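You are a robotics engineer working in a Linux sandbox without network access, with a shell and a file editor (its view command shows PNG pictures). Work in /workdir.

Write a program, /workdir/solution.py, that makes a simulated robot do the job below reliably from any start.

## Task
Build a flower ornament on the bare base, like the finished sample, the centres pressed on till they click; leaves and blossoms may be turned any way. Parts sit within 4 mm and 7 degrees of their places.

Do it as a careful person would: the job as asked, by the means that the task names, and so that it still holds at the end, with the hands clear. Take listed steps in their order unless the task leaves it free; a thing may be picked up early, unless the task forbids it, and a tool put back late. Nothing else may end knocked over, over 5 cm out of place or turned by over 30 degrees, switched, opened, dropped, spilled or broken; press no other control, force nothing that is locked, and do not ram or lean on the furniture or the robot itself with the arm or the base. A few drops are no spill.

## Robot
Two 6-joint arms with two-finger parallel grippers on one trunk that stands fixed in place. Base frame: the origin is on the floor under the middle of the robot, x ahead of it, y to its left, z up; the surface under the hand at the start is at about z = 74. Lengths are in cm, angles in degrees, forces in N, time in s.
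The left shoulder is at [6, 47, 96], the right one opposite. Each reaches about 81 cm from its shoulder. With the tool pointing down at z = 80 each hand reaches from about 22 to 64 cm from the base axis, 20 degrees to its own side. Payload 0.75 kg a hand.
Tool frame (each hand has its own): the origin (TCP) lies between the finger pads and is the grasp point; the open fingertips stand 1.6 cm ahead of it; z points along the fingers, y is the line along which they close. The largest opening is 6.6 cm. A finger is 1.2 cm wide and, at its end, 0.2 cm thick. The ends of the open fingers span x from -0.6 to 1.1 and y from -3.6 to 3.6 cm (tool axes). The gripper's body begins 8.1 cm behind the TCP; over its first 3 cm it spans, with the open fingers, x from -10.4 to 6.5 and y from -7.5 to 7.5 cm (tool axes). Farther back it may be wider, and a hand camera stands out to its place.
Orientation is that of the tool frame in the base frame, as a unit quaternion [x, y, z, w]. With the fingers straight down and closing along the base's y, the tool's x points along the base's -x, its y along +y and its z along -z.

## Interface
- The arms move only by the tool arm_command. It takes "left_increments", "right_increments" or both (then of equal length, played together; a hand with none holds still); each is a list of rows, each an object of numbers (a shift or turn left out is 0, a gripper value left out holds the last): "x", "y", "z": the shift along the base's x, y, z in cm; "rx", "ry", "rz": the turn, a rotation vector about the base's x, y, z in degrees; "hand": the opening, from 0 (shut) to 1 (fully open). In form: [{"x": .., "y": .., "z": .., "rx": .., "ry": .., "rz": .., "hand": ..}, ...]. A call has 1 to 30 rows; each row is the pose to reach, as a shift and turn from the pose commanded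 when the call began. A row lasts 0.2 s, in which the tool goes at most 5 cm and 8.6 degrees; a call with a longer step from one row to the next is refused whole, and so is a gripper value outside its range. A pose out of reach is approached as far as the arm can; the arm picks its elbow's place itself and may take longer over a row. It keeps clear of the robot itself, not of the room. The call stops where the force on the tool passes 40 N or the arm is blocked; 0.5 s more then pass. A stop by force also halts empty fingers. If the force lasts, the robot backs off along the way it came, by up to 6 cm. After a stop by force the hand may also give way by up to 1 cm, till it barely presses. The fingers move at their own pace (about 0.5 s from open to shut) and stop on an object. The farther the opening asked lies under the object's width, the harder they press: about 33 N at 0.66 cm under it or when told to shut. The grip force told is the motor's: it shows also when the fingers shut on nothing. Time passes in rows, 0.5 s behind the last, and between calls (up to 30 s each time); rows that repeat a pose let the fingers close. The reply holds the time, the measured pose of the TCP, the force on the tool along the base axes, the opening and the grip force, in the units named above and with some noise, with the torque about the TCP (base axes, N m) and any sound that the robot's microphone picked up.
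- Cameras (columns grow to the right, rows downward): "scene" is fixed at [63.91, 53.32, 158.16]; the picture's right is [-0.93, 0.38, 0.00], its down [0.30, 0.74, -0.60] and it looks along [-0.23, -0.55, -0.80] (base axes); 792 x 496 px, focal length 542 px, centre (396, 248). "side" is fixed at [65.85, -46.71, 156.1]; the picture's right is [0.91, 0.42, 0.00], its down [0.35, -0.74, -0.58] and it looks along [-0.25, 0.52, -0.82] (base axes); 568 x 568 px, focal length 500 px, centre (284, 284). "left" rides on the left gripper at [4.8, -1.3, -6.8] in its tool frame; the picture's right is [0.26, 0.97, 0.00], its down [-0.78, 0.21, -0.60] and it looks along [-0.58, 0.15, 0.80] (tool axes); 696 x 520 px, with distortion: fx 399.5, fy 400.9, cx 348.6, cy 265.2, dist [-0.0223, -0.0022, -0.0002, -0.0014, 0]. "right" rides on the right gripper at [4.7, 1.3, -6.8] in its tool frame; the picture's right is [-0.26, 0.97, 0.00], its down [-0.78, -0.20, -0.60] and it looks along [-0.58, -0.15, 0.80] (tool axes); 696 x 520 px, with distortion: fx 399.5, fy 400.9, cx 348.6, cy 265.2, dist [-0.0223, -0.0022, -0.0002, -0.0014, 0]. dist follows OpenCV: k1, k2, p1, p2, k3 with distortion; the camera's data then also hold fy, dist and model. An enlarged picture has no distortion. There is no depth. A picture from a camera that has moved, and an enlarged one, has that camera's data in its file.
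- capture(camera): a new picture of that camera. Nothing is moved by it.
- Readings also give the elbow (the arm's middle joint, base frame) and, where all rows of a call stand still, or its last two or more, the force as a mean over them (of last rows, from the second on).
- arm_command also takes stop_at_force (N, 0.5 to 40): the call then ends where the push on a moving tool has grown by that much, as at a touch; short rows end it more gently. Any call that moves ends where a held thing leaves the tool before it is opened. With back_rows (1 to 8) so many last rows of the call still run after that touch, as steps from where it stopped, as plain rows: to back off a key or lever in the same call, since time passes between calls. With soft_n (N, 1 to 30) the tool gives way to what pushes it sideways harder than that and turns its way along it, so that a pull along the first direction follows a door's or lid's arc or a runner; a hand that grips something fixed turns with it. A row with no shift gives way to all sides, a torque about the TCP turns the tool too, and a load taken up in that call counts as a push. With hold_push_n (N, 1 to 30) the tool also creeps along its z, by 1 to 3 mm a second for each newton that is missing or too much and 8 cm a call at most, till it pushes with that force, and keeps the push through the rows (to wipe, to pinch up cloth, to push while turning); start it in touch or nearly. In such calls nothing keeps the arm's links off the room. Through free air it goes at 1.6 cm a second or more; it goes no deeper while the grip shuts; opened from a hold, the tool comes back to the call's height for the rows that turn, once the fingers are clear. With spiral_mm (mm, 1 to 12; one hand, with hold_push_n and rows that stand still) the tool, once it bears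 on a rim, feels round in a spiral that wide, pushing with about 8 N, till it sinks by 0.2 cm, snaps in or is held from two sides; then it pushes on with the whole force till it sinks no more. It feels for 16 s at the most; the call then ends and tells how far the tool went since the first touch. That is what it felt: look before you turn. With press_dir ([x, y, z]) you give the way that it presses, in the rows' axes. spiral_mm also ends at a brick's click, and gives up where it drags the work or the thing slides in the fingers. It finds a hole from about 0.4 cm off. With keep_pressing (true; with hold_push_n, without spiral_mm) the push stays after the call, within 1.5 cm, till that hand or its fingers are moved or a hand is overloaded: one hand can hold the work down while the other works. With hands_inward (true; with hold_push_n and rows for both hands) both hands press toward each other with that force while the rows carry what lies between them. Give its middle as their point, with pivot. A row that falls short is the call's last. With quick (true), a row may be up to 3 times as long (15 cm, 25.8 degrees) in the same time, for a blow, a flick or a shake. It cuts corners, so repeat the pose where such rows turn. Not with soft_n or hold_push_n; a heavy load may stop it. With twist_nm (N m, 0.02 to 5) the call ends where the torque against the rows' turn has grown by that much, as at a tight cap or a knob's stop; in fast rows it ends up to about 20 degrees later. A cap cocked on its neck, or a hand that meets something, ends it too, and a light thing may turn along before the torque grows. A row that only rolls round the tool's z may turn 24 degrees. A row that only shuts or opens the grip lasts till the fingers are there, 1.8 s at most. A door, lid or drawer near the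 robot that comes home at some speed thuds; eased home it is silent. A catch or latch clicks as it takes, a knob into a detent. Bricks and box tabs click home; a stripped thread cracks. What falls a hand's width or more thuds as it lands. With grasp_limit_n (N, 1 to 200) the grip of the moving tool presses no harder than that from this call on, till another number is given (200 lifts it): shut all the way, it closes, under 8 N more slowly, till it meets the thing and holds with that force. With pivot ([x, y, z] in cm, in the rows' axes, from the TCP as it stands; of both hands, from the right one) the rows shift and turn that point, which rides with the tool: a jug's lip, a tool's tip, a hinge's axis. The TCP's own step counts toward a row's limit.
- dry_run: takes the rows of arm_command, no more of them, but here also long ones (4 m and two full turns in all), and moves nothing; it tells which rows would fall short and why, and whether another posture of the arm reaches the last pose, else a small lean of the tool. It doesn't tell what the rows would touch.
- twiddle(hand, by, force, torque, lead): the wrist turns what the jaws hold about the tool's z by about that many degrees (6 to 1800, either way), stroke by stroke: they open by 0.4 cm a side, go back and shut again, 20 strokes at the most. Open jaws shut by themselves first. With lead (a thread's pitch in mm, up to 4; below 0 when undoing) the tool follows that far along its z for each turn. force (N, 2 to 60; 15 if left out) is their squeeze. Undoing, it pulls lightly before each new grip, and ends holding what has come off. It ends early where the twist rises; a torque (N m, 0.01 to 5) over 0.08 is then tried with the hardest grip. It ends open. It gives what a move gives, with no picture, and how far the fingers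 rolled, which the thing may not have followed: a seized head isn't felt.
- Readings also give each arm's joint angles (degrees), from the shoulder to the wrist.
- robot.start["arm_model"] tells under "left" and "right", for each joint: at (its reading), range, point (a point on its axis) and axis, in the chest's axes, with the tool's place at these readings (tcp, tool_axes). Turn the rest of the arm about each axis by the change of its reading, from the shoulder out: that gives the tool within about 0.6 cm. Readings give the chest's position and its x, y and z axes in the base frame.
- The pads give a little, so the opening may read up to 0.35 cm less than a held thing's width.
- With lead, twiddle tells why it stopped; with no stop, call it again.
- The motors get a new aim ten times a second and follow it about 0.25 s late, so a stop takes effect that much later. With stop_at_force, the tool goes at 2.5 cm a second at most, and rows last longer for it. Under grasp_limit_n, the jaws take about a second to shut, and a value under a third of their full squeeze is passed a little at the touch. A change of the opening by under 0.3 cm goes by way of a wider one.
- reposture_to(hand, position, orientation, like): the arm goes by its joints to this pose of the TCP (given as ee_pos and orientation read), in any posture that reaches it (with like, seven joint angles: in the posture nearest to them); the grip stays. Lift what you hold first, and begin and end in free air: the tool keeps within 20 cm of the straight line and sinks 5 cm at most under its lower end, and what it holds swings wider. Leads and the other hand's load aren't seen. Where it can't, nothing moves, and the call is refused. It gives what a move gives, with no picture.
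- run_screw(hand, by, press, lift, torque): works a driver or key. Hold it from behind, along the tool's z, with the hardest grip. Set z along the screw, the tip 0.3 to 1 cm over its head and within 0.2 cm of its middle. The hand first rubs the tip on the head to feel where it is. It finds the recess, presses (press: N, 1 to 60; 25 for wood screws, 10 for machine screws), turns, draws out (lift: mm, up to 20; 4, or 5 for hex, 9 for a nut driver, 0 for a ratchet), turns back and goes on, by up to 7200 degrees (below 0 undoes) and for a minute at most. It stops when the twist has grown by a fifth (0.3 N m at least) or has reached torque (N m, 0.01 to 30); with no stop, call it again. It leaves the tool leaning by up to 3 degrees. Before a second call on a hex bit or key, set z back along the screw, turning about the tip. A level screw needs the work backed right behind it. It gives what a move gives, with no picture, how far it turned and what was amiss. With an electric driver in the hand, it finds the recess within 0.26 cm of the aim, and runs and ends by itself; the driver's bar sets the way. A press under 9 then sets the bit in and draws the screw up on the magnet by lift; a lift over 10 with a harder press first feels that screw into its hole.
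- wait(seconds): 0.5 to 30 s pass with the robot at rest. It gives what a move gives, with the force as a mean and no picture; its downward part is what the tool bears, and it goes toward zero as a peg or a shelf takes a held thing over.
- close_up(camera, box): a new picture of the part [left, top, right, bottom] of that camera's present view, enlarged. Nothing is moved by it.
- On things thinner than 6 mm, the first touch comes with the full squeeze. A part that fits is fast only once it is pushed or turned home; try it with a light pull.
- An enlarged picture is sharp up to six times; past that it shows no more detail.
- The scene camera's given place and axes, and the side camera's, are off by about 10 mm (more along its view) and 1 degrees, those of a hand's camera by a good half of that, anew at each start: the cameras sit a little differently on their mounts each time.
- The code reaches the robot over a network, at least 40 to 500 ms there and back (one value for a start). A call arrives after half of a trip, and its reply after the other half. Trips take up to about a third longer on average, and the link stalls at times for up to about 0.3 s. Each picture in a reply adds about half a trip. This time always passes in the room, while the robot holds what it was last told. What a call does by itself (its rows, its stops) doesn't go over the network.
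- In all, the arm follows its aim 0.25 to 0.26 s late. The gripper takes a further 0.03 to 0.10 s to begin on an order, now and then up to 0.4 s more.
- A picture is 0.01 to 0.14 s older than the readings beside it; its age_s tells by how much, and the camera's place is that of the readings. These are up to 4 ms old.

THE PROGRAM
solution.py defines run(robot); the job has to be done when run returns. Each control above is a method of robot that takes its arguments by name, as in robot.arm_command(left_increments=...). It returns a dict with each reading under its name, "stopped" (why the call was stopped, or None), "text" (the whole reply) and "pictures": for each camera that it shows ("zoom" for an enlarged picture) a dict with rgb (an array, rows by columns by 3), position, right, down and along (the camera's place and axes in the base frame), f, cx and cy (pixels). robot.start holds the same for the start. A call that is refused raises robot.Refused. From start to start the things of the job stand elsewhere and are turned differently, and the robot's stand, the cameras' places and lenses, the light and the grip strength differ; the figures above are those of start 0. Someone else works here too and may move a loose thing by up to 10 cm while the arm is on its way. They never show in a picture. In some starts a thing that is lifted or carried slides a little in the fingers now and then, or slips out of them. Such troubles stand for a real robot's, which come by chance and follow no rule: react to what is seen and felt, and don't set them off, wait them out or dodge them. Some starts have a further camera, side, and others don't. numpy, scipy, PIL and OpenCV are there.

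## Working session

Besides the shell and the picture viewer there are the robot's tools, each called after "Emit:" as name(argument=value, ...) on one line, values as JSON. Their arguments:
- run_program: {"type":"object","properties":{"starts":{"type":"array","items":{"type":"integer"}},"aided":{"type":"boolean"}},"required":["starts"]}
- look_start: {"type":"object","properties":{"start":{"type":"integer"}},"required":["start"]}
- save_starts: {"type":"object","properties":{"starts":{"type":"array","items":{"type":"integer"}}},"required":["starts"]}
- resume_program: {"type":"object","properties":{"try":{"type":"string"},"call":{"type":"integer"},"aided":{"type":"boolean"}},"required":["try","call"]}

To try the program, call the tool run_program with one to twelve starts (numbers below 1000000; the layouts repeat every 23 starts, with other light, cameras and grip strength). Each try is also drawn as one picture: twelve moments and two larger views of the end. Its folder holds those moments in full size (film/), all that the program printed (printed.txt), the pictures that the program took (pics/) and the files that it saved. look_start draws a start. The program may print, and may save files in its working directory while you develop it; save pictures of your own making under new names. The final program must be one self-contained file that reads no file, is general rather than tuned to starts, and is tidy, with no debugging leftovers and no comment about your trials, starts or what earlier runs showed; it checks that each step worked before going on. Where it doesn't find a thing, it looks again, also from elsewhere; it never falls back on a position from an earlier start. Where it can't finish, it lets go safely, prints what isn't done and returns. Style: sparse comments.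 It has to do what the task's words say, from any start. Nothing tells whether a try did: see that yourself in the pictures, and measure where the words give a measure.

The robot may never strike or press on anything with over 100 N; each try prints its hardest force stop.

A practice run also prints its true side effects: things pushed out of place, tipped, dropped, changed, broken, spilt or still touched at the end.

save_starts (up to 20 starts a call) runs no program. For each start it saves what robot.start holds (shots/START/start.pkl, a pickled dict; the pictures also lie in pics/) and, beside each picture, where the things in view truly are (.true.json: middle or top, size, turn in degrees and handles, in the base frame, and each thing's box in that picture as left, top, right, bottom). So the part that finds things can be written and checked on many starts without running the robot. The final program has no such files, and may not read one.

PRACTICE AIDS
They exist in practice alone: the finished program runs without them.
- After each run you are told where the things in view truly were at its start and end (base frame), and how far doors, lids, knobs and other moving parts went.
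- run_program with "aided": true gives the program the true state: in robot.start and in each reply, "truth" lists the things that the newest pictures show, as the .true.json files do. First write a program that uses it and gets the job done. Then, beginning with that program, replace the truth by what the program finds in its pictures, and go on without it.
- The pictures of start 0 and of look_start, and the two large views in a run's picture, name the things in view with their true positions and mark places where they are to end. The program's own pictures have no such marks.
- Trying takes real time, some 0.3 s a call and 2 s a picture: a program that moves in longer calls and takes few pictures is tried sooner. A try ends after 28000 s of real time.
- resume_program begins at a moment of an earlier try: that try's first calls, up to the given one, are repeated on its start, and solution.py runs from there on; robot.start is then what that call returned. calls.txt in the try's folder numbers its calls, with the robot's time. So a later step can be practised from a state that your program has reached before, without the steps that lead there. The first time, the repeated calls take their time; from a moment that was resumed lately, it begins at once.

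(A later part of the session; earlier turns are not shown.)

```bash
cd /workdir && cat src/30_arm.py src/40_calibration.py src/45_space.py
```

```text
# ---------------------------------------------------------------- arm kinematics

class Kinematics:
    """Joints in radians: waist, shoulder, elbow, forearm roll, wrist pitch, wrist roll."""

    def __init__(self, model, chest):
        real = [i for i, (low, high) in enumerate(model["range"]) if high > low]
        self.real = real
        self.limits = np.radians(model["range"])[real] + [0.06, -0.06]
        self.limits[1, 1] += 0.066  # the shoulder may go right to its end stop
        at, point = np.radians(model["at"])[real], np.array(model["point"])[real] + chest
        self.side = float(np.sign(model["axis"][0][2]))
        self.shoulder = point[1]
        upper, fore = point[2] - point[1], point[4] - point[2]
        self.upper, self.fore = np.linalg.norm(upper), np.linalg.norm(fore)
        self.hand = np.linalg.norm(np.array(model["tcp"]) + chest - point[4])
        self.kink = np.arctan2(upper @ toward(np.degrees(self.side * at[0])), upper[2]) - at[1]

    def frames(self, q):
        """The tool's pose, and a point on each joint's axis with that axis."""
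        R = turn([0, 0, self.side * q[0]])
        pitch = R[:, 1]
        elbow = self.shoulder + self.upper * (R @ [np.sin(q[1] + self.kink), 0, np.cos(q[1] + self.kink)])
        R = R @ turn([0, q[1] + q[2] - np.pi / 2, 0])
        wrist, along = elbow + self.fore * R[:, 0], R[:, 0]
        R = R @ turn([self.side * q[3], 0, 0])
        bend = R[:, 1]
        R = R @ turn([0, q[4], 0]) @ turn([self.side * q[5], 0, 0])
        tool = pose(wrist + self.hand * R[:, 0], np.column_stack([-R[:, 2], R[:, 1], R[:, 0]]))
        points = np.array([self.shoulder, self.shoulder, elbow, wrist, wrist, wrist])
        return tool, points, np.array([self.side * UP, pitch, pitch, self.side * along, bend, self.side * R[:, 0]])

    def forward(self, q):
        return self.frames(q)[0]

    def jacobian(self, q):
        tool, points, axes = self.frames(q)
        return np.vstack([np.cross(axes, tool[:3, 3] - points).T, axes.T])

    def solve(self, T, near=None):
        """Joints for a tool pose, elbow up, with the wrist nearest to a posture; None where out of reach."""
        w = T[:3, 3] - self.hand * T[:3, 2] - self.shoulder
        far = np.linalg.norm(w)
        if not 8 < far < self.upper + self.fore - 0.3:
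            return None
        lift = np.arccos((self.upper ** 2 + far ** 2 - self.fore ** 2) / (2 * self.upper * far))
        inner = np.arccos((self.upper ** 2 + self.fore ** 2 - far ** 2) / (2 * self.upper * self.fore))
        waist, shoulder = np.arctan2(w[1], w[0]), np.arctan2(flat(w), w[2]) - lift - self.kink
        elbow = np.pi - inner + self.kink
        M = (turn([0, 0, waist]) @ turn([0, shoulder + elbow - np.pi / 2, 0])).T @ np.column_stack([T[:3, 2], T[:3, 1], -T[:3, 0]])
        q = np.array([self.side * waist, shoulder, elbow, self.side * np.arctan2(M[1, 0], -M[2, 0]),
                      np.arccos(np.clip(M[0, 0], -1, 1)), self.side * np.arctan2(M[0, 1], M[0, 2])])
        flipped = np.r_[q[:3], wrap(q[3] + np.pi, 2 * np.pi), -q[4], wrap(q[5] + np.pi, 2 * np.pi)]
        return min(q, flipped, key=lambda j: abs(j[3] - (0 if near is None else near[3])))

    def load(self, q):
        """Roughly the torque of the arm's own weight on each joint, in N m."""
        tool, points, axes = self.frames(q)
        masses = ((0.8, (points[1] + points[2]) / 2, 1), (0.75, (points[2] + points[3]) / 2, 2),
                  (0.9, 0.55 * points[3] + 0.45 * tool[:3, 3], 5))
        return sum(-0.098 * kg * (np.cross(at - points, UP) * axes).sum(1) * (np.arange(6) <= last) for kg, at, last in masses)


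def camera_pose(picture):
    u, _, v = np.linalg.svd(np.column_stack([picture["right"], picture["down"], picture["along"]]))
    return pose(picture["position"], u @ v)


def moved_by(x):
    return pose(x[:3], turn(x[3:]))


class Arm:
    """One arm: its true pose from the readings, and commands that make up for sag and joint friction."""
    SAG = np.radians([0, 0.16, 0.11, 0.3, 0.4, 0])
    BAND = np.radians([0.2, 0.65, 0.45, 0.2, 0.2, 0.25])
    GIVE = np.radians([0.8, 0.24, 0.24, 1.0, 0.5, 1.0])
    # deviations of the calibration: six joint offsets, flex of four joints, the camera's mount
    UNSURE = np.r_[np.radians([1.5, 1.0, 1.0, 3.0, 3.0, 3.0, 0.05, 0.1, 0.3, 0.3]), 0.5, 0.5, 1.0, np.radians([0.7] * 3)]

    def __init__(self, robot, hand):
        self.robot, self.hand = robot, hand
        self.kin = Kinematics(robot.start["arm_model"][hand], np.array(robot.start["chest position"]))
        self.fix, self.tension = np.zeros(16), np.zeros(6)
        self.note(robot.start)
        self.nominal_mount = inverse(self.read) @ camera_pose(robot.start["pictures"][hand])
        self.aim, self.trust, self.held, self.width, self.heard = None, 0.0, None, 0.0, ""
        self.anchor = self.frame = None

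    def bodies(self):
        """Fingers and palm as they stand. Their frame hangs on an anchor, which takes up the arm's error hereabouts."""
        T = self.T
        if self.anchor is None or np.linalg.norm(difference(self.anchor.prior, T) * [1, 1, 1, 30, 30, 30]) > 14:
            self.anchor, self.frame = Body(T, doubt(0.25, 0.4)), None
        local = inverse(self.anchor.prior) @ T
        if self.frame is None or np.abs(self.frame.prior - local).max() > 0.02:
            self.frame = Body(local, doubt(0.02, 0.08), self.anchor)
        if self.held:
            self.held.parent = self.frame
        _, elbow, wrist = self.kin.frames(self.joints)[1][1:4]
        links = [Body(pose(a, swing(UP, b - a)), shape=LINK) for a, b in ((self.kin.shoulder, elbow), (elbow, wrist))]
        return [Body(np.eye(4), None, self.frame, shape) for shape in (gripper(round(self.opening, 2)), PALM)] + links

    @property
    def bias(self):
        """Takes the tool's pose by the readings to that by the latest pictures."""
        return self.frame.T @ inverse(self.anchor.prior @ self.frame.prior)

    def note(self, reply):
        self.read = pose(reply[self.hand + "_ee_pos"], Rotation.from_quat(reply[self.hand + "_orientation"]).as_matrix())
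        self.q = np.radians(reply[self.hand + "_joint angles"])[self.kin.real]
        self.opening = reply[self.hand + "_opening"]
        self.force = np.array(reply.get(self.hand + "_mean force", reply[self.hand + "_contact_force"]))  #D

    @staticmethod
    def offsets(load, fix):
        return fix[:6] + np.r_[0, fix[6:10], 0] * load

    def true(self, read, q):
        """The true pose of the tool, from the readings of its pose and of the joints."""
        return read @ inverse(self.kin.forward(q)) @ self.kin.forward(q + self.offsets(self.kin.load(q), self.fix))

    @property
    def T(self):
        return self.true(self.read, self.q)

    @property
    def mount(self):
        return self.nominal_mount @ moved_by(self.fix[10:])

    @property
    def joints(self):
        """The true joint angles; the tool's pose is read more finely than the joints themselves."""
        rough = self.q + self.offsets(self.kin.load(self.q), self.fix)
        fine = self.kin.solve(self.T, rough)
        return rough if fine is None or abs(rough[4]) < 0.12 else fine

    @property
    def holding(self):
        return self.held is not None and self.opening > (0.7 if self.held.length else 1.4)

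    @property
    def clicked(self):
        """Whether a snap has been heard, and no pop of it coming undone."""
        return self.heard.rfind("snap") > self.heard.rfind("pop")

    def command_for(self, joints, tension):
        load = self.kin.load(joints)
        return joints - self.offsets(load, self.fix) - self.SAG * load + tension

    def send(self, commands, opening=None, **options):
        """Plays joint commands as rows; the first command is the one that holds now."""
        poses = [self.kin.forward(commands[0])]
        for a, b in zip(commands, commands[1:]):
            for n in range(1, 80):
                more = [self.kin.forward(a + (b - a) * (i + 1) / n) for i in range(n)]
                steps = np.array([difference(A, B) for A, B in zip(poses[-1:] + more, more)])
                if (np.linalg.norm(steps[:, :3], axis=1).max() < 4.0 and np.linalg.norm(steps[:, 3:], axis=1).max() < 0.14
                        and np.abs(b - a).max() < 0.17 * n):
                    break
            poses += more
        self.aim = commands[-1]
        for first in range(0, len(poses) - 1, 30):
            origin, rows = poses[first], []
            for T in poses[first + 1:first + 31]:
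                values = np.r_[T[:3, 3] - origin[:3, 3], np.degrees(rotvec(T[:3, :3] @ origin[:3, :3].T))]
                rows.append(dict(zip(("x", "y", "z", "rx", "ry", "rz"), values.tolist())))
                if opening is not None:
                    rows[-1]["hand"] = float(np.clip(opening / 6.6, 0, 1))
            reply = self.robot.arm_command(**{self.hand + "_increments": rows}, **options)
            self.note(reply)
            self.heard += " ".join(line for line in reply["text"].splitlines() if line.startswith("heard"))
            if "heard" in reply["text"] or reply["stopped"]: log("  !", self.hand, reply["stopped"], reply["text"].splitlines()[-1], self.opening)  #D
            if reply["stopped"] or np.linalg.norm(difference(self.read, poses[first + len(rows)]) * [1, 1, 1, 25, 25, 25]) > 7:
                log("  ! short", difference(self.read, poses[first + len(rows)]), np.degrees(self.q))  #D
                self.aim, self.tension = None, np.zeros(6)
                if reply["stopped"]:
                    raise Failed(f"the {self.hand} arm was stopped: {reply['stopped']}")
                raise FellShort(f"the {self.hand} arm fell short")

    def command_now(self):
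        """The joint command that holds now: as it was sent, corrected by where the arm came to rest."""
        implied = self.command_for(self.joints, self.tension)
        return implied if self.aim is None else implied + self.trust * (self.aim - implied)

    def follow(self, path, opening=None, rest=0, gently=False):
        """Moves through true joint postures. gently: each joint first takes up its slack."""
        start = last = self.joints
        commands = [self.command_now()]
        for joints in path:
            step = joints - last
            before, self.tension = self.tension, np.where(np.abs(step) > 3e-4, np.sign(step) * self.BAND, self.tension)
            if gently and len(commands) == 1 and np.any(before * self.tension <= 0):
                commands += [self.command_for(last, self.tension)] * 2
            commands.append(self.command_for(joints, self.tension))
            last = joints
        self.trust = 0.4 if np.abs(last - start).max() < 0.06 else 0.0
        self.send(commands + commands[-1:] * rest, opening)

    def line(self, goal, step=1.0):
        """The joint postures along a straight line from the present pose."""
        T, joints, path = self.T, self.joints, []
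        way, spin = goal[:3, 3] - T[:3, 3], rotvec(goal[:3, :3] @ T[:3, :3].T)
        n = int(max(np.linalg.norm(way), 25 * np.linalg.norm(spin)) / step) + 1
        for i in range(1, n + 1):
            joints = self.kin.solve(pose(T[:3, 3] + way * i / n, turn(spin * i / n) @ T[:3, :3]), joints)
            if joints is None:
                raise Failed("out of reach")
            path.append(joints)
        return path

    def slide(self, goal, step=1.0, rest=1):
        self.follow(self.line(goal, step), rest=rest, gently=True)

    def descend(self, goal, drop, rise):
        """Comes straight down by drop to a pose, each joint always from the same side; rise: goes up there first."""
        high, low = (self.kin.solve(shifted(goal, up * UP), self.joints) for up in (drop, 0))
        if high is None or low is None:
            raise Failed("out of reach")
        now, self.trust = self.command_now(), 1.0
        self.tension = np.where(low - high > -1e-6, self.BAND, -self.BAND)
        down = [self.command_for(joints, self.tension) for joints in np.linspace(high, low, int(drop / 0.35) + 2)]
        self.send([now] + [self.command_for(high, -1.2 * self.tension)] * 3 * rise + down + down[-1:])

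    def grip(self, opening, newtons=200):
        self.send([self.command_now()] * 2, opening, grasp_limit_n=newtons)

    def rest(self):
        self.send([self.command_now()] * 2)

    def press(self, forces):
        """Adds these downward forces one after the other till a click is heard, and takes them away again."""
        now, bend = self.command_now(), self.GIVE * (self.kin.jacobian(self.joints)[:3].T @ -UP) / 100
        self.aim = now
        for newtons in forces:
            if not self.clicked:
                self.send([self.aim, (self.aim + now + bend * newtons) / 2] + [now + bend * newtons] * 2)
                log("  press", newtons, self.T[:3, 3], self.force)  #D
        self.send([self.aim, (self.aim + now) / 2, now - bend, now - bend])

    def stir(self, first):
        """Draws a small level circle round the last command, beginning in this direction, and ends a little deeper."""
        now, rates = self.aim, np.linalg.pinv(self.kin.jacobian(self.joints))[:, :3]
        ways = [0.5 * toward(first - 36 * k) for k in range(11)] + [0 * UP, -0.15 * UP, -0.15 * UP]
        self.send([now] + [now + rates @ way for way in ways])

    def settle(self, goal, point, side, height, tries=5):
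        """Nudges the arm till a point of the tool is this near to its goal, sideways and in height."""
        for _ in range(tries):
            miss = apply(goal, point) - apply(self.T, point)
            turned = np.degrees(np.linalg.norm(difference(goal, self.T)[3:]))
            if flat(miss) < side and abs(miss[2]) < height and turned < 1.5:
                break
            self.follow(self.line(goal, 0.5), rest=1, gently=flat(miss) > 0.4 or abs(miss[2]) > 0.4)


# ---------------------------------------------------------------- calibration

def whitener(covariance):
    return np.linalg.inv(np.linalg.cholesky(covariance))


class Calibration:
    """Finds the joint offsets and camera mounts of both arms from their pictures of the base and the fingers."""

    def __init__(self, arms, base):
        self.arms, self.base, self.guess = list(arms), base.copy(), base.copy()
        self.views, self.fingers = [], {}

    def add_view(self, arm, camera):
        """camera: a body that was fitted to the base at its present estimate."""
        read = arm.read @ inverse(arm.kin.forward(arm.q))
        self.views.append((arm, read, arm.q, arm.kin.load(arm.q), inverse(self.base) @ camera.T,
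                           whitener(camera.spread + doubt(0.03, 0.1))))

    def add_fingers(self, arm, camera):
        self.fingers[arm] = (camera.local, whitener(camera.spread + doubt(0.02, 0.2)))

    def solve(self):
        def unpack(x):
            fixes = {arm: x[3 + 16 * i:19 + 16 * i] * Arm.UNSURE for i, arm in enumerate(self.arms)}
            return self.guess @ pose([3 * x[0], 3 * x[1], 0], yawed(3 * x[2])), fixes

        def errors(x):
            base, fixes = unpack(x)
            mounts = {arm: arm.nominal_mount @ moved_by(fixes[arm][10:]) for arm in self.arms}
            rows = [white @ difference(base @ seen, read @ arm.kin.forward(q + arm.offsets(load, fixes[arm])) @ mounts[arm])
                    for arm, read, q, load, seen, white in self.views]
            return np.array(rows + [white @ difference(seen, mounts[arm]) for arm, (seen, white) in self.fingers.items()])

        shift = difference(self.guess, self.base)
        x = np.r_[shift[:2] / 3, np.degrees(shift[5]) / 3, np.concatenate([arm.fix / Arm.UNSURE for arm in self.arms])]
        for step in range(4):
            e = errors(x)
            J = np.stack([(errors(x + 1e-4 * d) - e) / 1e-4 for d in np.eye(len(x))], -1).reshape(-1, len(x))
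            w = np.repeat(1 / (1 + (e ** 2).sum(1) / 16 * (step > 0)), 6)
            x = x - np.linalg.solve(J.T @ (J * w[:, None]) + np.eye(len(x)), J.T @ (w * e.ravel()) + x)
        self.base, fixes = unpack(x)
        for arm in self.arms:
            arm.kin.limits += (fixes[arm] - arm.fix)[:6, None]
            arm.fix = fixes[arm]
        log("  left", np.linalg.norm(errors(x), axis=1))  #D


def white_balance(picture):
    """Gains that turn the table to a middle grey."""
    view = View(picture, Body(camera_pose(picture)), np.ones(3))
    spots = np.array([(x, y, TABLE) for x in np.arange(22, 68, 0.7) for y in np.arange(-30, 30, 0.7)])
    uv, depth = view.project(spots)
    uv = uv[view.inside(uv, 2) & (depth > 1)].astype(int)
    colours = cv2.blur(view.rgb, (3, 3))[uv[:, 1], uv[:, 0]] + 0.004 if len(uv) > 200 else view.rgb[::8, ::8].reshape(-1, 3) + 0.004
    colours = colours[colours.mean(1) > 0.6 * np.percentile(colours.mean(1), 50)]
    tint = np.log(colours / colours.mean(1, keepdims=True))
    for keep in (70, 60):
        off = np.linalg.norm(tint - np.median(tint, 0), axis=1)
        near = off <= np.percentile(off, keep)
        colours, tint = colours[near], tint[near]
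    return 0.5 / np.median(colours.mean(1)) / np.exp(np.median(tint, 0))


def fit_fingers(arm, pictures, opening):
    """The camera's place in the tool frame, from the fingers in the mean of several pictures."""
    mean = np.mean([p["rgb"] / np.median(p["rgb"]) for p in pictures], 0) * 128
    picture, best = dict(pictures[0], rgb=mean), None
    fingers, camera = Body(np.eye(4), shape=gripper(opening), colour="dark"), Body(arm.mount)
    view = View(picture, camera, np.ones(3))
    for depth in np.arange(-2.4, 2.5, 0.6):
        view.camera = Body(arm.nominal_mount @ pose([0, 0, depth]), doubt((0.5, 0.5, 1.0), 0.7))
        scan(view, fingers, 1.8)
        view.camera.prior = arm.nominal_mount
        fit([(view, fingers)], (0.4, 0.3, 0.2, 0.1, 0.05, 0.03))
        score, length = agreement(view, fingers)
        if length > 6 and (best is None or score > best[0]):
            best = (score, view.camera)
    return best or (0.0, None)


# ---------------------------------------------------------------- keeping clear

class Part(Body):
    """A piece of the kit. Its parent is nothing while it is loose, a hand while it is held, else what it sits on."""

    def __init__(self, kind, colour, length, T):
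        super().__init__(T, None, None, SHAPES[length or kind], colour)
        self.kind, self.length, self.sort = kind, length, (kind, colour, length)
        self.score, self.seat, self.handy, self.fallen = 0.0, None, False, False
        self.unsure(0.6)

    def __str__(self):
        return f"the {self.length} cm stem" if self.length else f"the {self.colour} {self.kind}"

    @property
    def awry(self):
        return self.T[2, 2] < 0.99

    @property
    def middle(self):
        return apply(self.T, self.shape.middle)

    def unsure(self, shift):
        """Lets the next fit move the part along what it stands on, or freely if it has fallen."""
        turning = 10 if PERIOD[self.kind] else 0.1
        if self.awry or self.fallen:
            self.assume(self.local, doubt(shift, (10, 10, turning), self.shape.middle))
        else:
            self.assume(self.local, doubt((shift, shift, 0.07), (0.5, 0.5, turning)))


def resting(shape, place, R):
    """The pose of a shape that lies at a place, turned so."""
    return pose(place - R @ shape.middle * [1, 1, 0] - (shape.cloud @ R[2]).min() * UP, R)


def covers(block, points, margin=0.0):
    """Which points lie over or under a block."""
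    return np.all(np.abs(apply(inverse(block.T), points)[..., :2]) < np.array(block.shape.block[:2]) / 2 + margin, -1)


def balls_of(bodies):
    return np.vstack([[0, 0, 0, 0.0]] + [np.column_stack([apply(b.T, b.shape.balls[:, :3]), b.shape.balls[:, 3]]) for b in bodies])


def arm_balls(arm, joints, room):
    tool, points, _ = arm.kin.frames(joints)
    hand = ([(0, y, -9.2, 3.2) for y in (-5.5, -2, 2, 5.5)] + [(x, 0, -10.3, 3.0) for x in (-5, -8.5)] + [(4.7, 0, -7.3, 2.4)]
            + [(0, 0, z, 4.0) for z in (-13.5, -17, -20.5)]
            + [(0.3, s * (arm.opening / 2 + 0.55 * r), z, r) for s in (1, -1)
               for z, r in ((1, 0.7), (-0.4, 1.2), (-2.4, 1.9), (-5.2, 2.8))])
    hand = np.array(hand)
    links = np.vstack([np.linspace(points[1], points[2], 6), np.linspace(points[2], points[3], 7)])
    return np.vstack([np.column_stack([apply(tool, hand[:, :3]), hand[:, 3] + room]),
                      np.column_stack([links, np.full(len(links), 4.5 + room)])])


def segment_distance(points, a, b):
    t = np.clip((points - a) @ (b - a) / ((b - a) @ (b - a)), 0, 1)
    return np.linalg.norm(points - a - t[:, None] * (b - a), axis=1)


class Room:
    """What one arm has to keep clear of, with its fingers so far open and this load (balls in the tool frame)."""

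    def __init__(self, arm, bodies, more_balls, opening, load=None):
        self.arm, self.balls, self.load = arm, np.vstack([balls_of(bodies), more_balls]), load
        low, high, self.pad = hand_boxes(opening, arm.kin.side)
        self.middle, self.half = (low + high)[:, None] / 2, (high - low)[:, None] / 2
        self.corners = corners(low, high).reshape(-1, 3)
        blocks = [body for body in bodies if body.shape.block]
        self.sizes = np.array([body.shape.block for body in blocks])[:, None] / 2
        self.blocks = np.array([inverse(body.T @ pose(body.shape.block[2] / 2 * UP)) for body in blocks])

    def over(self, points):
        """How far each point is from the table and the blocks."""
        local = points @ self.blocks[:, :3, :3].transpose(0, 2, 1) + self.blocks[:, None, :3, 3]
        return np.minimum((np.abs(local) - self.sizes).max(2).min(0), points[:, 2] - TABLE)

    def clearance(self, joints, working=False):
        """The least distance to anything; working fingers may come right down to the table and the blocks."""
        tool, points, _ = self.arm.kin.frames(joints)
        local = apply(inverse(tool), self.balls[:, :3])
        near = ((local - [0, 0, -8]) ** 2).sum(1) < 400
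        local, radius = local[near], self.balls[near, 3]
        out = np.maximum(np.abs(local - self.middle) - self.half, 0)
        gaps = (np.sqrt((out * out).sum(2)) - radius).min(1, initial=9)
        floor = self.over(apply(tool, self.corners)).reshape(-1, 8).min(1)
        floor[-1] += 0.35  # the camera is a cube that turns a flat side down
        if working:
            floor[:8] = 4 * floor[:8] + 0.8
        least = [5.0, (np.minimum(gaps, floor) - self.pad).min(),
                 (segment_distance(self.balls[:, :3], points[2], points[3]) - self.balls[:, 3]).min() - 5]
        if self.load is not None:
            least.append((np.linalg.norm(local - self.load[:, None, :3], axis=2) - radius - self.load[:, 3:]).min(initial=9))
            least.append((self.over(apply(tool, self.load[:, :3])) - self.load[:, 3]).min())
        return float(min(least))

    def free(self, a, b, start, goal):
        """Whether the way between two postures is clear; less room is asked near the ends of the whole route."""
        n = int(np.abs(b - a) @ [55, 50, 45, 15, 20, 10] / 1.8) + 2
        for i in sorted(range(1, n + 1), key=lambda i: -(i & -i)):
            joints = a + (b - a) * i / n
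            place = self.arm.kin.forward(joints)[:3, 3]
            wanted = min([2.2] + [room - 0.3 + 0.12 * np.linalg.norm(place - end) for end, room in (start, goal)])
            if self.clearance(joints) < wanted:
                return False
        return True

    def way_out(self, joints):
        """Small steps of single joints that lead up and away from what is close."""
        kin, path = self.arm.kin, [joints]
        steps = np.vstack([np.eye(6), -np.eye(6), np.zeros(6)]) * [0.02, 0.02, 0.025, 0.05, 0.04, 0.06]

        def worth(q):
            return 0.3 * kin.forward(q)[2, 3] - 4 * np.exp(-self.clearance(q)) + 0.1 * ease(kin, q, 0)

        while len(path) < 20 and (len(path) < 6 or self.clearance(path[-1]) < 3):
            path.append(max(path[-1] + steps, key=worth))
        return path[1:]

    def route(self, a, b):
        """Postures to pass between a and b, or None."""
        way = self.plain_route(a, b)
        if way is None:
            out, back = self.way_out(a), self.way_out(b)[::-1]
            between = self.plain_route(out[-1], back[0])
            way = None if between is None else out + between + back
        return way

    def plain_route(self, a, b):
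        kin = self.arm.kin
        ends = [(kin.forward(q)[:3, 3], self.clearance(q)) for q in (a, b)]

        def raised(q, up, back):
            T = kin.forward(q)
            wrist = T[:3, 3] - kin.hand * T[:3, 2] - kin.shoulder
            for more in (0, 3, 6, 10):
                higher = kin.solve(shifted(T, up * UP - (back + more) * toward(heading(wrist))), q)
                if higher is not None and ease(kin, higher, 0) > -3:
                    return higher if np.abs(higher - q)[3] < 0.6 else np.r_[higher[:3], q[3:]]

        ways = [(0, 0), (4, 0), (8, 0), (13, 0), (6, 6), (19, 3), (13, 12), (25, 8), (3, 10)]
        first, last = ([q if way == (0, 0) else raised(q, *way) for way in ways] for q in (a, b))
        first = [q for q in first if q is a or (q is not None and self.free(a, q, *ends))]
        last = [q for q in last if q is b or (q is not None and self.free(q, b, *ends))]
        pairs = sorted(itertools.product(first, last), key=lambda p: np.abs(p[0] - a)[:3].sum() + np.abs(p[1] - b)[:3].sum())
        for p, q in pairs:
            if self.free(p, q, *ends):
                return [via for via in (p, q) if via is not a and via is not b]
        home = rest_posture(self.arm)
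        p = next((q for q in first if self.free(q, home, *ends)), None)
        q = next((q for q in last if self.free(home, q, *ends)), None)
        return None if p is None or q is None else [via for via in (p, home, q) if via is not a and via is not b]


def ease(kin, joints, least_bend=11.0):
    """0 for a comfortable posture, less for one near the end of reach or with a stretched or twisted wrist."""
    if joints is None or np.any(joints < kin.limits[:, 0]) or np.any(joints > kin.limits[:, 1]):
        return -99.0
    elbow, roll, bend = np.degrees([joints[2] - kin.kink, abs(joints[3]), abs(joints[4])])
    if elbow < 16 or bend < least_bend or roll > 115 or abs(joints[5]) > 2.9:
        return -99.0
    return -(2.5 * ramp(elbow, 50, 16) ** 2 + 0.6 * ramp(roll, 25, 100) + ramp(bend, 2 * least_bend + 1, least_bend)
             + 0.8 * ramp(elbow, 125, 160))


def radial(arm, point):
    return heading(np.asarray(point) - arm.kin.shoulder)


def rest_posture(arm):
    place = arm.kin.shoulder + [17, 9 * arm.kin.side, 11]
    return arm.kin.solve(pose(place, tool_axes(radial(arm, place), 5)))
```

```bash
cd /workdir && cat src/50_finding.py src/60_planning.py
```

```text
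# ---------------------------------------------------------------- finding things in a view

def table_grid(step, far=78.0):
    x, y = np.meshgrid(np.arange(15, far, step), np.arange(-45, 45, step), indexing="ij")
    return np.stack([x, y, np.full(x.shape, TABLE)], -1)


def laid_out(view, image, points):
    """What a picture shows at a grid of points, and which of them it has in view."""
    uv, depth = view.project(points)
    seen = view.inside(uv, 2) & (depth > 3)
    return pick_pixels(image, uv) * seen, seen


def peaks(score, least, apart, most):
    score, found = score.copy(), []
    while len(found) < most and score.max() > least:
        i, j = np.unravel_index(np.argmax(score), score.shape)
        found.append((i, j))
        cv2.circle(score, (int(j), int(i)), int(apart), -1.0, -1)
    return found


def frame_mean(values, seen, inner, outer):
    """The mean of what is seen between two squares round each cell, with these half widths in cells."""
    def total(layer, half):
        return cv2.boxFilter(np.float32(layer), -1, (2 * half + 1,) * 2, normalize=False, borderType=cv2.BORDER_CONSTANT) if half else 0
    area = (2 * outer + 1) ** 2 - (inner > 0) * (2 * inner + 1) ** 2
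    return (total(values * seen, outer) - total(values * seen, inner)) / np.maximum(total(seen, outer) - total(seen, inner), 0.5 * area)


def bar_guesses(view, colour, length, width, height):
    """Rough poses of the long things of this colour and size that lie in a view, clear of its blockers."""
    step = 0.5 if width > 4 else 0.25
    grid, n = table_grid(step, 98) + 0.65 * height * UP, int((length / 2 + 4) / step)
    like = laid_out(view, view.likeness(colour), grid)[0]
    eye, lit = view.camera.T[:3, 3], like > 0.2
    like[lit] *= ~hidden(view, None, grid[lit] + (eye - grid[lit]) * BASE_TOP / (eye[2] - TABLE))
    around, yaws, scores = np.moveaxis(np.mgrid[-n:n + 1, -n:n + 1], 0, -1) * step, np.arange(0, 180, 5), []
    for yaw in yaws:
        out = (np.abs(around @ yawed(yaw)[:2, :2]) - [length / 2, width / 2]).max(-1)
        top, rim = out < 0, (out > 2 * step) & (out < 6 * step)
        scores.append(cv2.filter2D(like, -1, np.float32(top / top.sum() - 0.7 * rim / rim.sum()), borderType=cv2.BORDER_CONSTANT))
    best, score, found = np.argmax(scores, 0), np.max(scores, 0), []
    while score.max() > 0.25 and len(found) < 3:
        k = np.unravel_index(np.argmax(score), score.shape)
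        found.append(pose([*grid[k][:2], TABLE], yawed(yaws[best[k]])))
        score[np.all(np.abs(apply(inverse(found[-1]), grid)[..., :2]) < [0.85 * length, max(width, 3)], -1)] = 0
    return found


def slab_guesses(view):
    view = copy.copy(view)
    view.blockers = []
    return bar_guesses(view, "clay", *BASE.block)


def on_table(T):
    return pose([*T[:2, 3], TABLE], yawed(heading(T[:3, 0])))


def colour_at(view, image, points):
    values, seen = laid_out(view, image, np.asarray(points)[None])
    return float(values.sum() / max(seen.sum(), 1))


def hole_darkness(view, T):
    spots = np.vstack([ring(0.25, BASE_TOP, *hole, n=6) for hole, _, _ in FLOWERS])
    return -colour_at(view, np.log(view.rgb.max(2) + 0.02), apply(T, spots))


def bloom(view, T):
    """How much of the finished flowers shows on a slab at this pose."""
    return np.mean([colour_at(view, view.likeness(colour), apply(T, ring(1.9, FOOT + length - 1, *hole)))
                    for hole, length, colour in FLOWERS if colour != "white"])


def spots_of(view, kind, colour, length):
    """Poses on the table where the colour stands out in a patch of the part's size."""
    if length:
        return bar_guesses(view, colour, length, 1.2, 1.1)
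    inner, outer = {"blossom": (7, 13), "leaf": (4, 11), "heart": (5, 11), "centre": (2, 7)}[kind]
    grid = table_grid(0.25) + 0.7 * UP
    like, seen = laid_out(view, view.likeness(colour), grid)
    rays = grid - view.camera.T[:3, 3]
    far = np.linalg.norm(rays, axis=2)
    seen &= (rays[..., 2] < -0.3 * far) & (view.f > 4 * far)

    def contrast(layer):
        return frame_mean(layer, seen, 0, inner) - frame_mean(layer, seen, outer, outer + 3)

    if colour == "white":
        light = np.log(laid_out(view, view.rgb.min(2), grid)[0] + 0.02) + 0.7
        lit_around = np.max([np.roll(frame_mean(light, seen, 0, 3), np.int32(17 * toward(a)[:2]), (0, 1)) for a in range(0, 360, 45)], 0)
        score = (frame_mean(like, seen, 0, inner) > 0.4) * (1.5 * contrast(light) + frame_mean(light, seen, 0, inner) - lit_around)
    else:
        score = contrast(like)
    return [pose(grid[k] - 0.7 * UP) for k in peaks(score * seen, 0.33, outer, 3 if kind == "blossom" else 8)]


def stem_spots(views):
    """Places where most views show something green and upright."""
    grid, votes, count = table_grid(0.25), 0, 0.4
    for view in views:
        levels = [laid_out(view, view.likeness("green"), grid + z * UP) for z in np.linspace(BASE_TOP + 0.5, 8.3, 5)]
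        seen = np.all([s for _, s in levels], 0)
        votes, count = votes + seen * np.mean([like for like, _ in levels], 0) ** 2, count + seen
        view.cache.clear()
    return [grid[k] for k in peaks(cv2.GaussianBlur(np.float32(votes / count), (0, 0), 1.5), 0.3, 13, 12)]


def varied(options, count):
    """Of (worth, direction, thing), a few things of high worth whose directions differ."""
    chosen = []
    while options and len(chosen) < count:
        _, taken, best = max(options, key=lambda option: option[0])
        chosen.append(best)
        options = [(worth * (1 - 0.8 * np.exp(-(wrap(side - taken, 180) / 20) ** 2)), side, thing)
                   for worth, side, thing in options if thing is not best]
    return chosen


def views_round(views, spot):
    """A few views that show a stem at this spot large, and from different sides."""
    options = []
    for view in views:
        uv, depth = view.project(spot + np.outer([BASE_TOP, 16], UP))
        if view.inside(uv, 5).all() and depth.min() > 5:
            options.append((flat(uv[0] - uv[1]) ** 0.5, heading(spot - view.camera.T[:3, 3]), view))
    return varied(options, 5)


def all_turns(part):
    return np.arange(-PERIOD[part.kind] / 2, PERIOD[part.kind] / 2, 12) if PERIOD[part.kind] else (0,)


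def mean_agreement(views, body, around=None):
    """The agreement over several views, and the longest stretch of outline that one of them shows."""
    shares, lengths = np.transpose([agreement(view, body, around) for view in views])
    return float(shares @ lengths / (lengths.sum() + 1e-6)), float(lengths.max())


def likelihood(view, part):
    """How sure it is that a view shows this part just here, from 0 to 1."""
    share, length = agreement(view, part)
    if part.kind == "centre":
        top = apply(part.T, np.vstack([ring(0.2, 1.3, n=4), ring(0.7, 1.1, n=8)]))
        share *= ramp(colour_at(view, np.maximum(view.likeness("yellow"), view.likeness("glare")), top), 0.5, 0.9)
    return share * min(1, length / (4 * part.shape.radius))


def attitudes(kind):
    """How a part may lie after a fall."""
    if kind == "stem":
        return [yawed(end) @ turn([0, np.radians(lean), 0]) for end in (0, 180) for lean in (88, 73, 103)]
    leans, step = ((90,), 15) if kind == "centre" else ((25, 50, 75), 45)
    return [np.eye(3)] + [turn(np.radians(lean) * toward(a)) for lean in leans for a in range(0, 360, step)]


def recognise(view, sort, poses):
    """The part that fits best near one of these poses, with its score; lying flat is taken to be likelier."""
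    parts = [Part(*sort, T) for T in poses]
    values = {part: scan(view, part, 1.3, all_turns(part)) - 0.1 * part.awry for part in parts}
    for part in sorted(parts, key=values.get)[-4:]:
        if values[part] > 0.3:
            fit([(view, part)], (0.5, 0.4)[:2 * part.awry] + (0.3, 0.2, 0.12, 0.08))
            px = view.f / view.project(part.middle)[1]
            part.score = likelihood(view, part) * min(1, 0.5 + px / 22) * (1 - 0.07 * part.awry)
    part = max(parts, key=lambda part: part.score)  #D
    log("  spot", part, part.middle, heading(part.T[:3, 0]), angle_between(part.T[:3, 2], UP), view.f / view.project(part.middle)[1], part.score)  #D
    return max(parts, key=lambda part: part.score)


# ---------------------------------------------------------------- choosing how to hold and to place

PAD = np.array([0.55, 0, 1.35])
FINGER_ENDS = np.array([(0.92, 0, 1.66), (-0.08, 0, 1.66)])
NEVER = -50.0
Way = collections.namedtuple("Way", "merit arm hold tilt to")
Drag = collections.namedtuple("Drag", "merit arm along tilt shift")


def ranked(ways):
    return sorted((way for way in ways if way.merit > NEVER), key=lambda way: -way.merit)


def best_merit(ways):
    return max([NEVER] + [way.merit for way in ways])


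class Seat:
    """A place for a part: its pose on the base, on a stem's seat or on the table, how far it slides on, and how far in a close fit."""

    def __init__(self, kind, colour, on, local, travel, length=None):
        self.kind, self.colour, self.on, self.local, self.travel, self.length = kind, colour, on, local, travel, length
        self.part, self.after, self.firm, self.turns = None, None, False, kind != "heart" and on is not None
        self.rim = travel - SHOULDER * (kind == "leaf" and on is not None)

    @property
    def host(self):
        return self.on.part if isinstance(self.on, Seat) else self.on

    @property
    def T(self):
        return self.local if self.on is None else (self.host or self.on).T @ self.local

    def takes(self, part):
        return part.seat is None and part.sort == (self.kind, self.colour, self.length)

    def __str__(self):
        if isinstance(self.on, Seat):
            return f"the {self.kind} on {self.on}"
        return f"the {self.length} cm stem" if self.length else f"the {self.colour} {self.kind}"


def seats_on(base):
    seats = [Seat("heart", colour, base, pose([*peg, BASE_TOP]), PEG_TOP - BASE_TOP) for peg, colour in HEARTS]
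    for hole, length, colour in FLOWERS:
        stem = Seat("stem", "green", base, pose([*hole, FOOT]), BASE_TOP - FOOT, length)
        seats += [stem, Seat("leaf", "green", stem, pose([0, 0, length - COLLAR]), COLLAR),
                  Seat("blossom", colour, stem, pose([0, 0, length - SHOULDER]), SHOULDER),
                  Seat("centre", "yellow", stem, pose([0, 0, length - SHOULDER + BLOSSOM_HEIGHT]), SHOULDER - BLOSSOM_HEIGHT)]
        for before, seat in zip(seats[-4:], seats[-3:]):
            seat.after = before
    return seats


def holds(part):
    """Ways to take hold: the direction of approach in the part's frame, where along it the pads touch, and a merit."""
    if part.kind == "blossom":
        return [(36 * k, 0.57 * (-1) ** k, 0.0) for k in range(10)]
    if part.kind == "leaf":
        askew = {0: 0.0, 14: -0.15, 27: -0.7, 40: -1.3, 55: -2.2, 70: -2.2, 90: -1.5}
        return sorted({((end + side * off) % 360, 0.0, askew[off]) for end in (0, 180) for side in (1, -1) for off in askew})
    if part.kind == "heart":
        lobes = [(end + 11 * k, 0.64 * np.sign(end), -0.6 * abs(k)) for end in (90, -90) for k in range(-2, 3)]
        flanks = [(along + 14 * k, -0.39 * np.sign(along), -0.8 * abs(k)) for along in (42, 138, -42, -138) for k in (0, 1, -1)]
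        return lobes + flanks + [(along, -0.7 * np.sign(along), -2.0) for along in (16, 164, -16, -164)]
    return [(along, 0.0, 0.0) for along in range(0, 360, 12)]


def tilts(part, finely=False):
    """How the fingers may lean against the part's axis, each with its merit."""
    best, span, usual = (40, 45, (15, 27, 38, 47, 55, 63, 72, 82)) if part.length else (24, 24, (0, 10, 19, 26, 32, 37, 42, 48))
    return [(tilt, -min(2.0, ((tilt - best) / span) ** 2)) for tilt in (range(-8, 86, 4 if part.awry else 1) if finely else usual)]


def grasp(part, hold, tilt, high=1.0):
    """The tool's pose in the part's frame, and the width between the fingers; leaning fingers may grip high, to clear more."""
    along, at, _ = hold
    R = tool_axes(along, tilt)
    if part.length:
        return pose((part.length - 3.7) * UP - R @ PAD, R), 1.17
    across = np.vstack(part.shape.pieces) @ R[:, 1]
    at += 0.3 * ramp(tilt, 5, 35) if part.kind == "leaf" else 0.12 * ramp(tilt, 30, 42)
    place = at * toward(along) + (across.max() + across.min()) / 2 * R[:, 1] - R @ PAD
    low, more = {"centre": (0.38, 0.12 + 0.22 * ramp(tilt, 41, 45)), "heart": (0.35, 0.23),
                 "blossom": (0.25, 0.2), "leaf": (0.16, 0.1)}[part.kind]
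    place[2] = low + more * high * (part.kind == "centre" or ramp(tilt, 33, 41)) - (FINGER_ENDS @ R[2]).min()
    return pose(place, R), float(np.ptp(across))


def hook(part, along, tilt):
    """The tool's pose in the part's frame, with a corner of the shut fingertips in its hole."""
    R = tool_axes(along, tilt)
    return pose(part.shape.holes[0].mean(0) - 0.3 * UP - R @ FINGER_ENDS[0], R)


def opening_for(width):
    return min(6.6, width + 1.4)


def merit(room, T, near=None):
    """How good a pose is to work in: 0 at best, under NEVER where it will not do."""
    joints = room.arm.kin.solve(T, near)
    comfort = ease(room.arm.kin, joints)
    if comfort < NEVER:
        return comfort
    gap = room.clearance(joints, working=True)
    return -99.0 if gap < -0.15 else comfort - 2.5 * ramp(gap, 1.3, 0.1) ** 2 - 4 * ramp(gap, 0.1, -0.15)


def lookout_over(room, T):
    """A posture back from a grasp, from which the hand camera shows the part and the way to it is free."""
    along, kin = toward(heading(T[:3, 1]) - 90), room.arm.kin
    slope, near = np.degrees(np.arctan2(-T[2, 2], T[:3, 2] @ along)) - 36, kin.solve(T)
    for more, far in ((22, 7.5), (36, 7.5), (10, 7.5), (48, 7.5), (30, 5.0), (55, 5.0)):
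        rise = np.radians(slope + more)
        back = far * (np.sin(rise) * UP - np.cos(rise) * along)
        path = (kin.solve(shifted(T, share * back + (1 - share) * 2.2 * UP), near) for share in (1, 0.66, 0.33))
        if all(ease(kin, joints, 0) > NEVER and room.clearance(joints) > least for joints, least in zip(path, (0.8, 0.4, 0.2))):
            return kin.solve(shifted(T, back), near)


class Planner:
    """Weighs the ways in which one part can be taken to its seat."""

    def __init__(self, bench, part, seat):
        self.bench, self.part, self.seat = bench, part, seat
        self.rooms, self.grasps = {}, {}

    def grasp(self, hold, tilt):
        if (hold, tilt) not in self.grasps:
            self.grasps[hold, tilt] = grasp(self.part, hold, tilt)
        return self.grasps[hold, tilt]

    def room(self, arm, width, seat=None, finished=False):
        key = (arm, round(width, 1), seat if seat and seat.on else None, finished)
        if key not in self.rooms:
            without = [self.part] + own_bodies(self.bench, seat)
            self.rooms[key] = self.bench.room(arm, opening_for(width), without, alone=True, finished=finished)
        return self.rooms[key]

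    def taking(self, arm, hold, tilt, T, finished):
        """The merit of a hold on the part at a pose, as things stand or with the ornament finished."""
        inside, width = self.grasp(hold, tilt)
        room = self.room(arm, width, None, finished)
        value = merit(room, T @ inside)
        if value > NEVER:
            value = min(value, *(merit(room, shifted(T @ inside, up * UP)) for up in (1.5, 3)))
        if value < NEVER or lookout_over(room, T @ inside) is None:
            return -99.0
        return value - self.bench.setback(self.part, arm, T @ inside) - 4 * abs((T @ inside)[2, 1])

    def putting(self, arm, hold, tilt, seat):
        inside, width = self.grasp(hold, tilt)
        return placement(self.room(arm, width, seat), inside, seat)[0]

    def takings(self, finished=False, finely=False):
        """For each arm and tilt, the best few holds on the part where it is; the best of all first."""
        ways = []
        for arm, (tilt, liking) in itertools.product(self.bench.arms, tilts(self.part, finely or self.part.awry)):
            found = [(self.taking(arm, hold, tilt, self.part.T, finished) + hold[2] + liking, hold) for hold in holds(self.part)]
            found = sorted(found, reverse=True)[:6 if self.part.kind == "heart" else 1]
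            ways += [Way(value, arm, hold, tilt, None) for value, hold in found]
        return ranked(ways) if best_merit(ways) > -4.5 or finely or finished or self.part.awry else self.takings(finely=True)

    def direct(self, takings):
        return ranked(Way(way.merit + self.putting(way.arm, way.hold, way.tilt, self.seat), *way[1:4], self.seat) for way in takings)

    def ways(self, to_seat=True):
        """Ways to the seat, or to a stop on the way there; the best first."""
        takings = self.takings()
        ways = self.direct(takings) if to_seat else []
        if best_merit(ways) > -3.2:
            return ways
        return (self.drags(best_merit(takings)) if best_merit(takings) < -3.2 else []) or ranked(ways + self.relays(takings))

    def drags(self, to_beat):
        """Ways to draw the part along the table by its hole, to where it is easier to take."""
        part, ways = self.part, []
        if not part.shape.holes or part.awry or part.T[2, 3] > TABLE + 1:
            return ways
        place, others = part.T[:3, 3], balls_of([body for body in self.bench.things() if body is not part])
        nearest = min(self.bench.arms, key=lambda arm: flat(place - arm.kin.shoulder))
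        for veer, far in itertools.product(range(-60, 61, 30), (2.0, 3.5, 5.0)):
            shift = -far * toward(radial(nearest, place) + veer)
            if segment_distance(others[:, :3] * [1, 1, 0], place * [1, 1, 0], (place + shift) * [1, 1, 0]).min() < part.shape.radius + 1.2:
                continue
            hooks = ranked(self.hooking(arm, radial(arm, place) + side - heading(part.T[:3, 0]), tilt, shift) for arm in self.bench.arms
                           for side, tilt in itertools.product(range(-24, 25, 12), range(26, 55, 2)))
            then = max(self.taking(arm, hold, tilt, shifted(part.T, shift), False) + hold[2] + liking for arm in self.bench.arms
                       for tilt, liking in tilts(part) for hold in holds(part)) if hooks else NEVER
            ways += [way._replace(merit=then + 0.3 * way.merit) for way in hooks[:1] if then + 0.3 * way.merit > to_beat]
        return ranked(ways)

    def hooking(self, arm, along, tilt, shift):
        room, tool = self.room(arm, 0.0), self.part.T @ hook(self.part, along, tilt)
        value = min(merit(room, shifted(tool, step)) for step in (0 * UP, 3 * UP, shift / 2, shift, shift + 3 * UP))
        if value > NEVER and lookout_over(room, tool) is None:
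            value = -99.0
        return Drag(value - self.bench.setback(self.part, arm, tool), arm, along, tilt, shift)

    def relays(self, takings):
        last = ranked(Way(self.putting(arm, hold, tilt, self.seat) + hold[2] + liking, arm, hold, tilt, self.seat)
                      for arm in self.bench.arms for tilt, liking in tilts(self.part)
                      for hold in holds(self.part)[:1 if self.seat.turns else None])[:4]
        ways = []
        for stop in self.stops() if last and takings else ():
            there = ranked(Way(way.merit + self.putting(way.arm, way.hold, way.tilt, stop), *way[1:4], stop) for way in takings[:10])
            if there:
                on = max(way.merit + self.taking(way.arm, hold, way.tilt, stop.T, stop.on is None) + hold[2] * self.seat.turns
                         for way in last for hold in (holds(self.part) if self.seat.turns else [way.hold]))
                ways.append(there[0]._replace(merit=0.6 * (there[0].merit + on) - 2.2 if on > NEVER else on))
        return ranked(ways)

    def stops(self):
        """Places to put the part down on the way: empty holes for a stem, free spots on the table for the others."""
        bench, part = self.bench, self.part
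        if part.length:
            stems = [p.T[:3, 3] for p in bench.parts if p.length]
            stops = [Seat("stem", "green", bench.base, pose([*hole, FOOT]), BASE_TOP - FOOT, part.length)
                     for hole, n, _ in FLOWERS if n != part.length]
            return [stop for stop in stops if min(flat(stop.T[:3, 3] - at) for at in stems) > 2]
        turns = {"heart": range(0, 360, 20), "leaf": range(0, 180, 15), "blossom": (0, 12, 24), "centre": (0,)}[part.kind]
        stops = [Seat(part.kind, part.colour, None, pose(spot, yawed(yaw)), 0.0) for spot in free_spots(bench, part) for yaw in turns]
        for stop in stops:
            stop.turns = part.kind == "centre"
        return stops


def free_spots(bench, part, count=6):
    """The roomiest places on the table for a part, handy to both arms."""
    balls = balls_of([body for body in bench.things() if body is not part])
    grid = table_grid(1.0).reshape(-1, 3)
    grid = np.array([p for p in grid if 22 < p[0] < 58 and abs(p[1]) < 25 and bench.floor(p) == TABLE])
    gap = np.array([(np.linalg.norm(balls[:, :2] - spot[:2], axis=1) - balls[:, 3]).min() for spot in grid]) - min(part.shape.radius, 3)
    far = np.linalg.norm((grid[:, :2] - [30, 0]) * [0.7, 1], axis=1)
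    worth = np.where(gap > min(1, gap.max() - 1), np.minimum(gap, 3.5) - 0.1 * far, -99)
    spots = []
    while len(spots) < count and worth.max() > NEVER:
        spots.append(grid[np.argmax(worth)])
        worth[np.linalg.norm(grid - spots[-1], axis=1) < 7] = -99
    return spots


def own_bodies(bench, seat):
    """What the fingers straddle or just clear, by design, when they work at a seat."""
    if seat is None or seat.on is None:
        return []
    if seat.kind == "heart":
        return [min(bench.pegs, key=lambda peg: flat(peg.T[:3, 3] - seat.T[:3, 3]))]
    return [p for p in bench.parts if p is seat.host or (p.parent is seat.host and seat.host is not bench.base and seat.host)]


def placement(room, inside, seat):
    """The merit of the best turn for a part on its seat, and that turn; inside is the tool's pose in the part's frame."""
    T, best = seat.T, (-99.0, 0.0)
    natural = radial(room.arm, T[:3, 3]) + 90 - heading((T @ inside)[:3, 1])
    for yaw in natural + np.arange(-72, 73, 9) if seat.turns else (0.0,):
        tool = T @ pose(R=yawed(yaw)) @ inside
        value = merit(room, tool)
        if value > best[0]:
            near = room.arm.kin.solve(tool)
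            value = min([value] + [merit(room, shifted(tool, up * UP), near) for up in (seat.travel / 2 + 0.5, seat.travel + 2)])
            best = max(best, (value, yaw))
    return best
```

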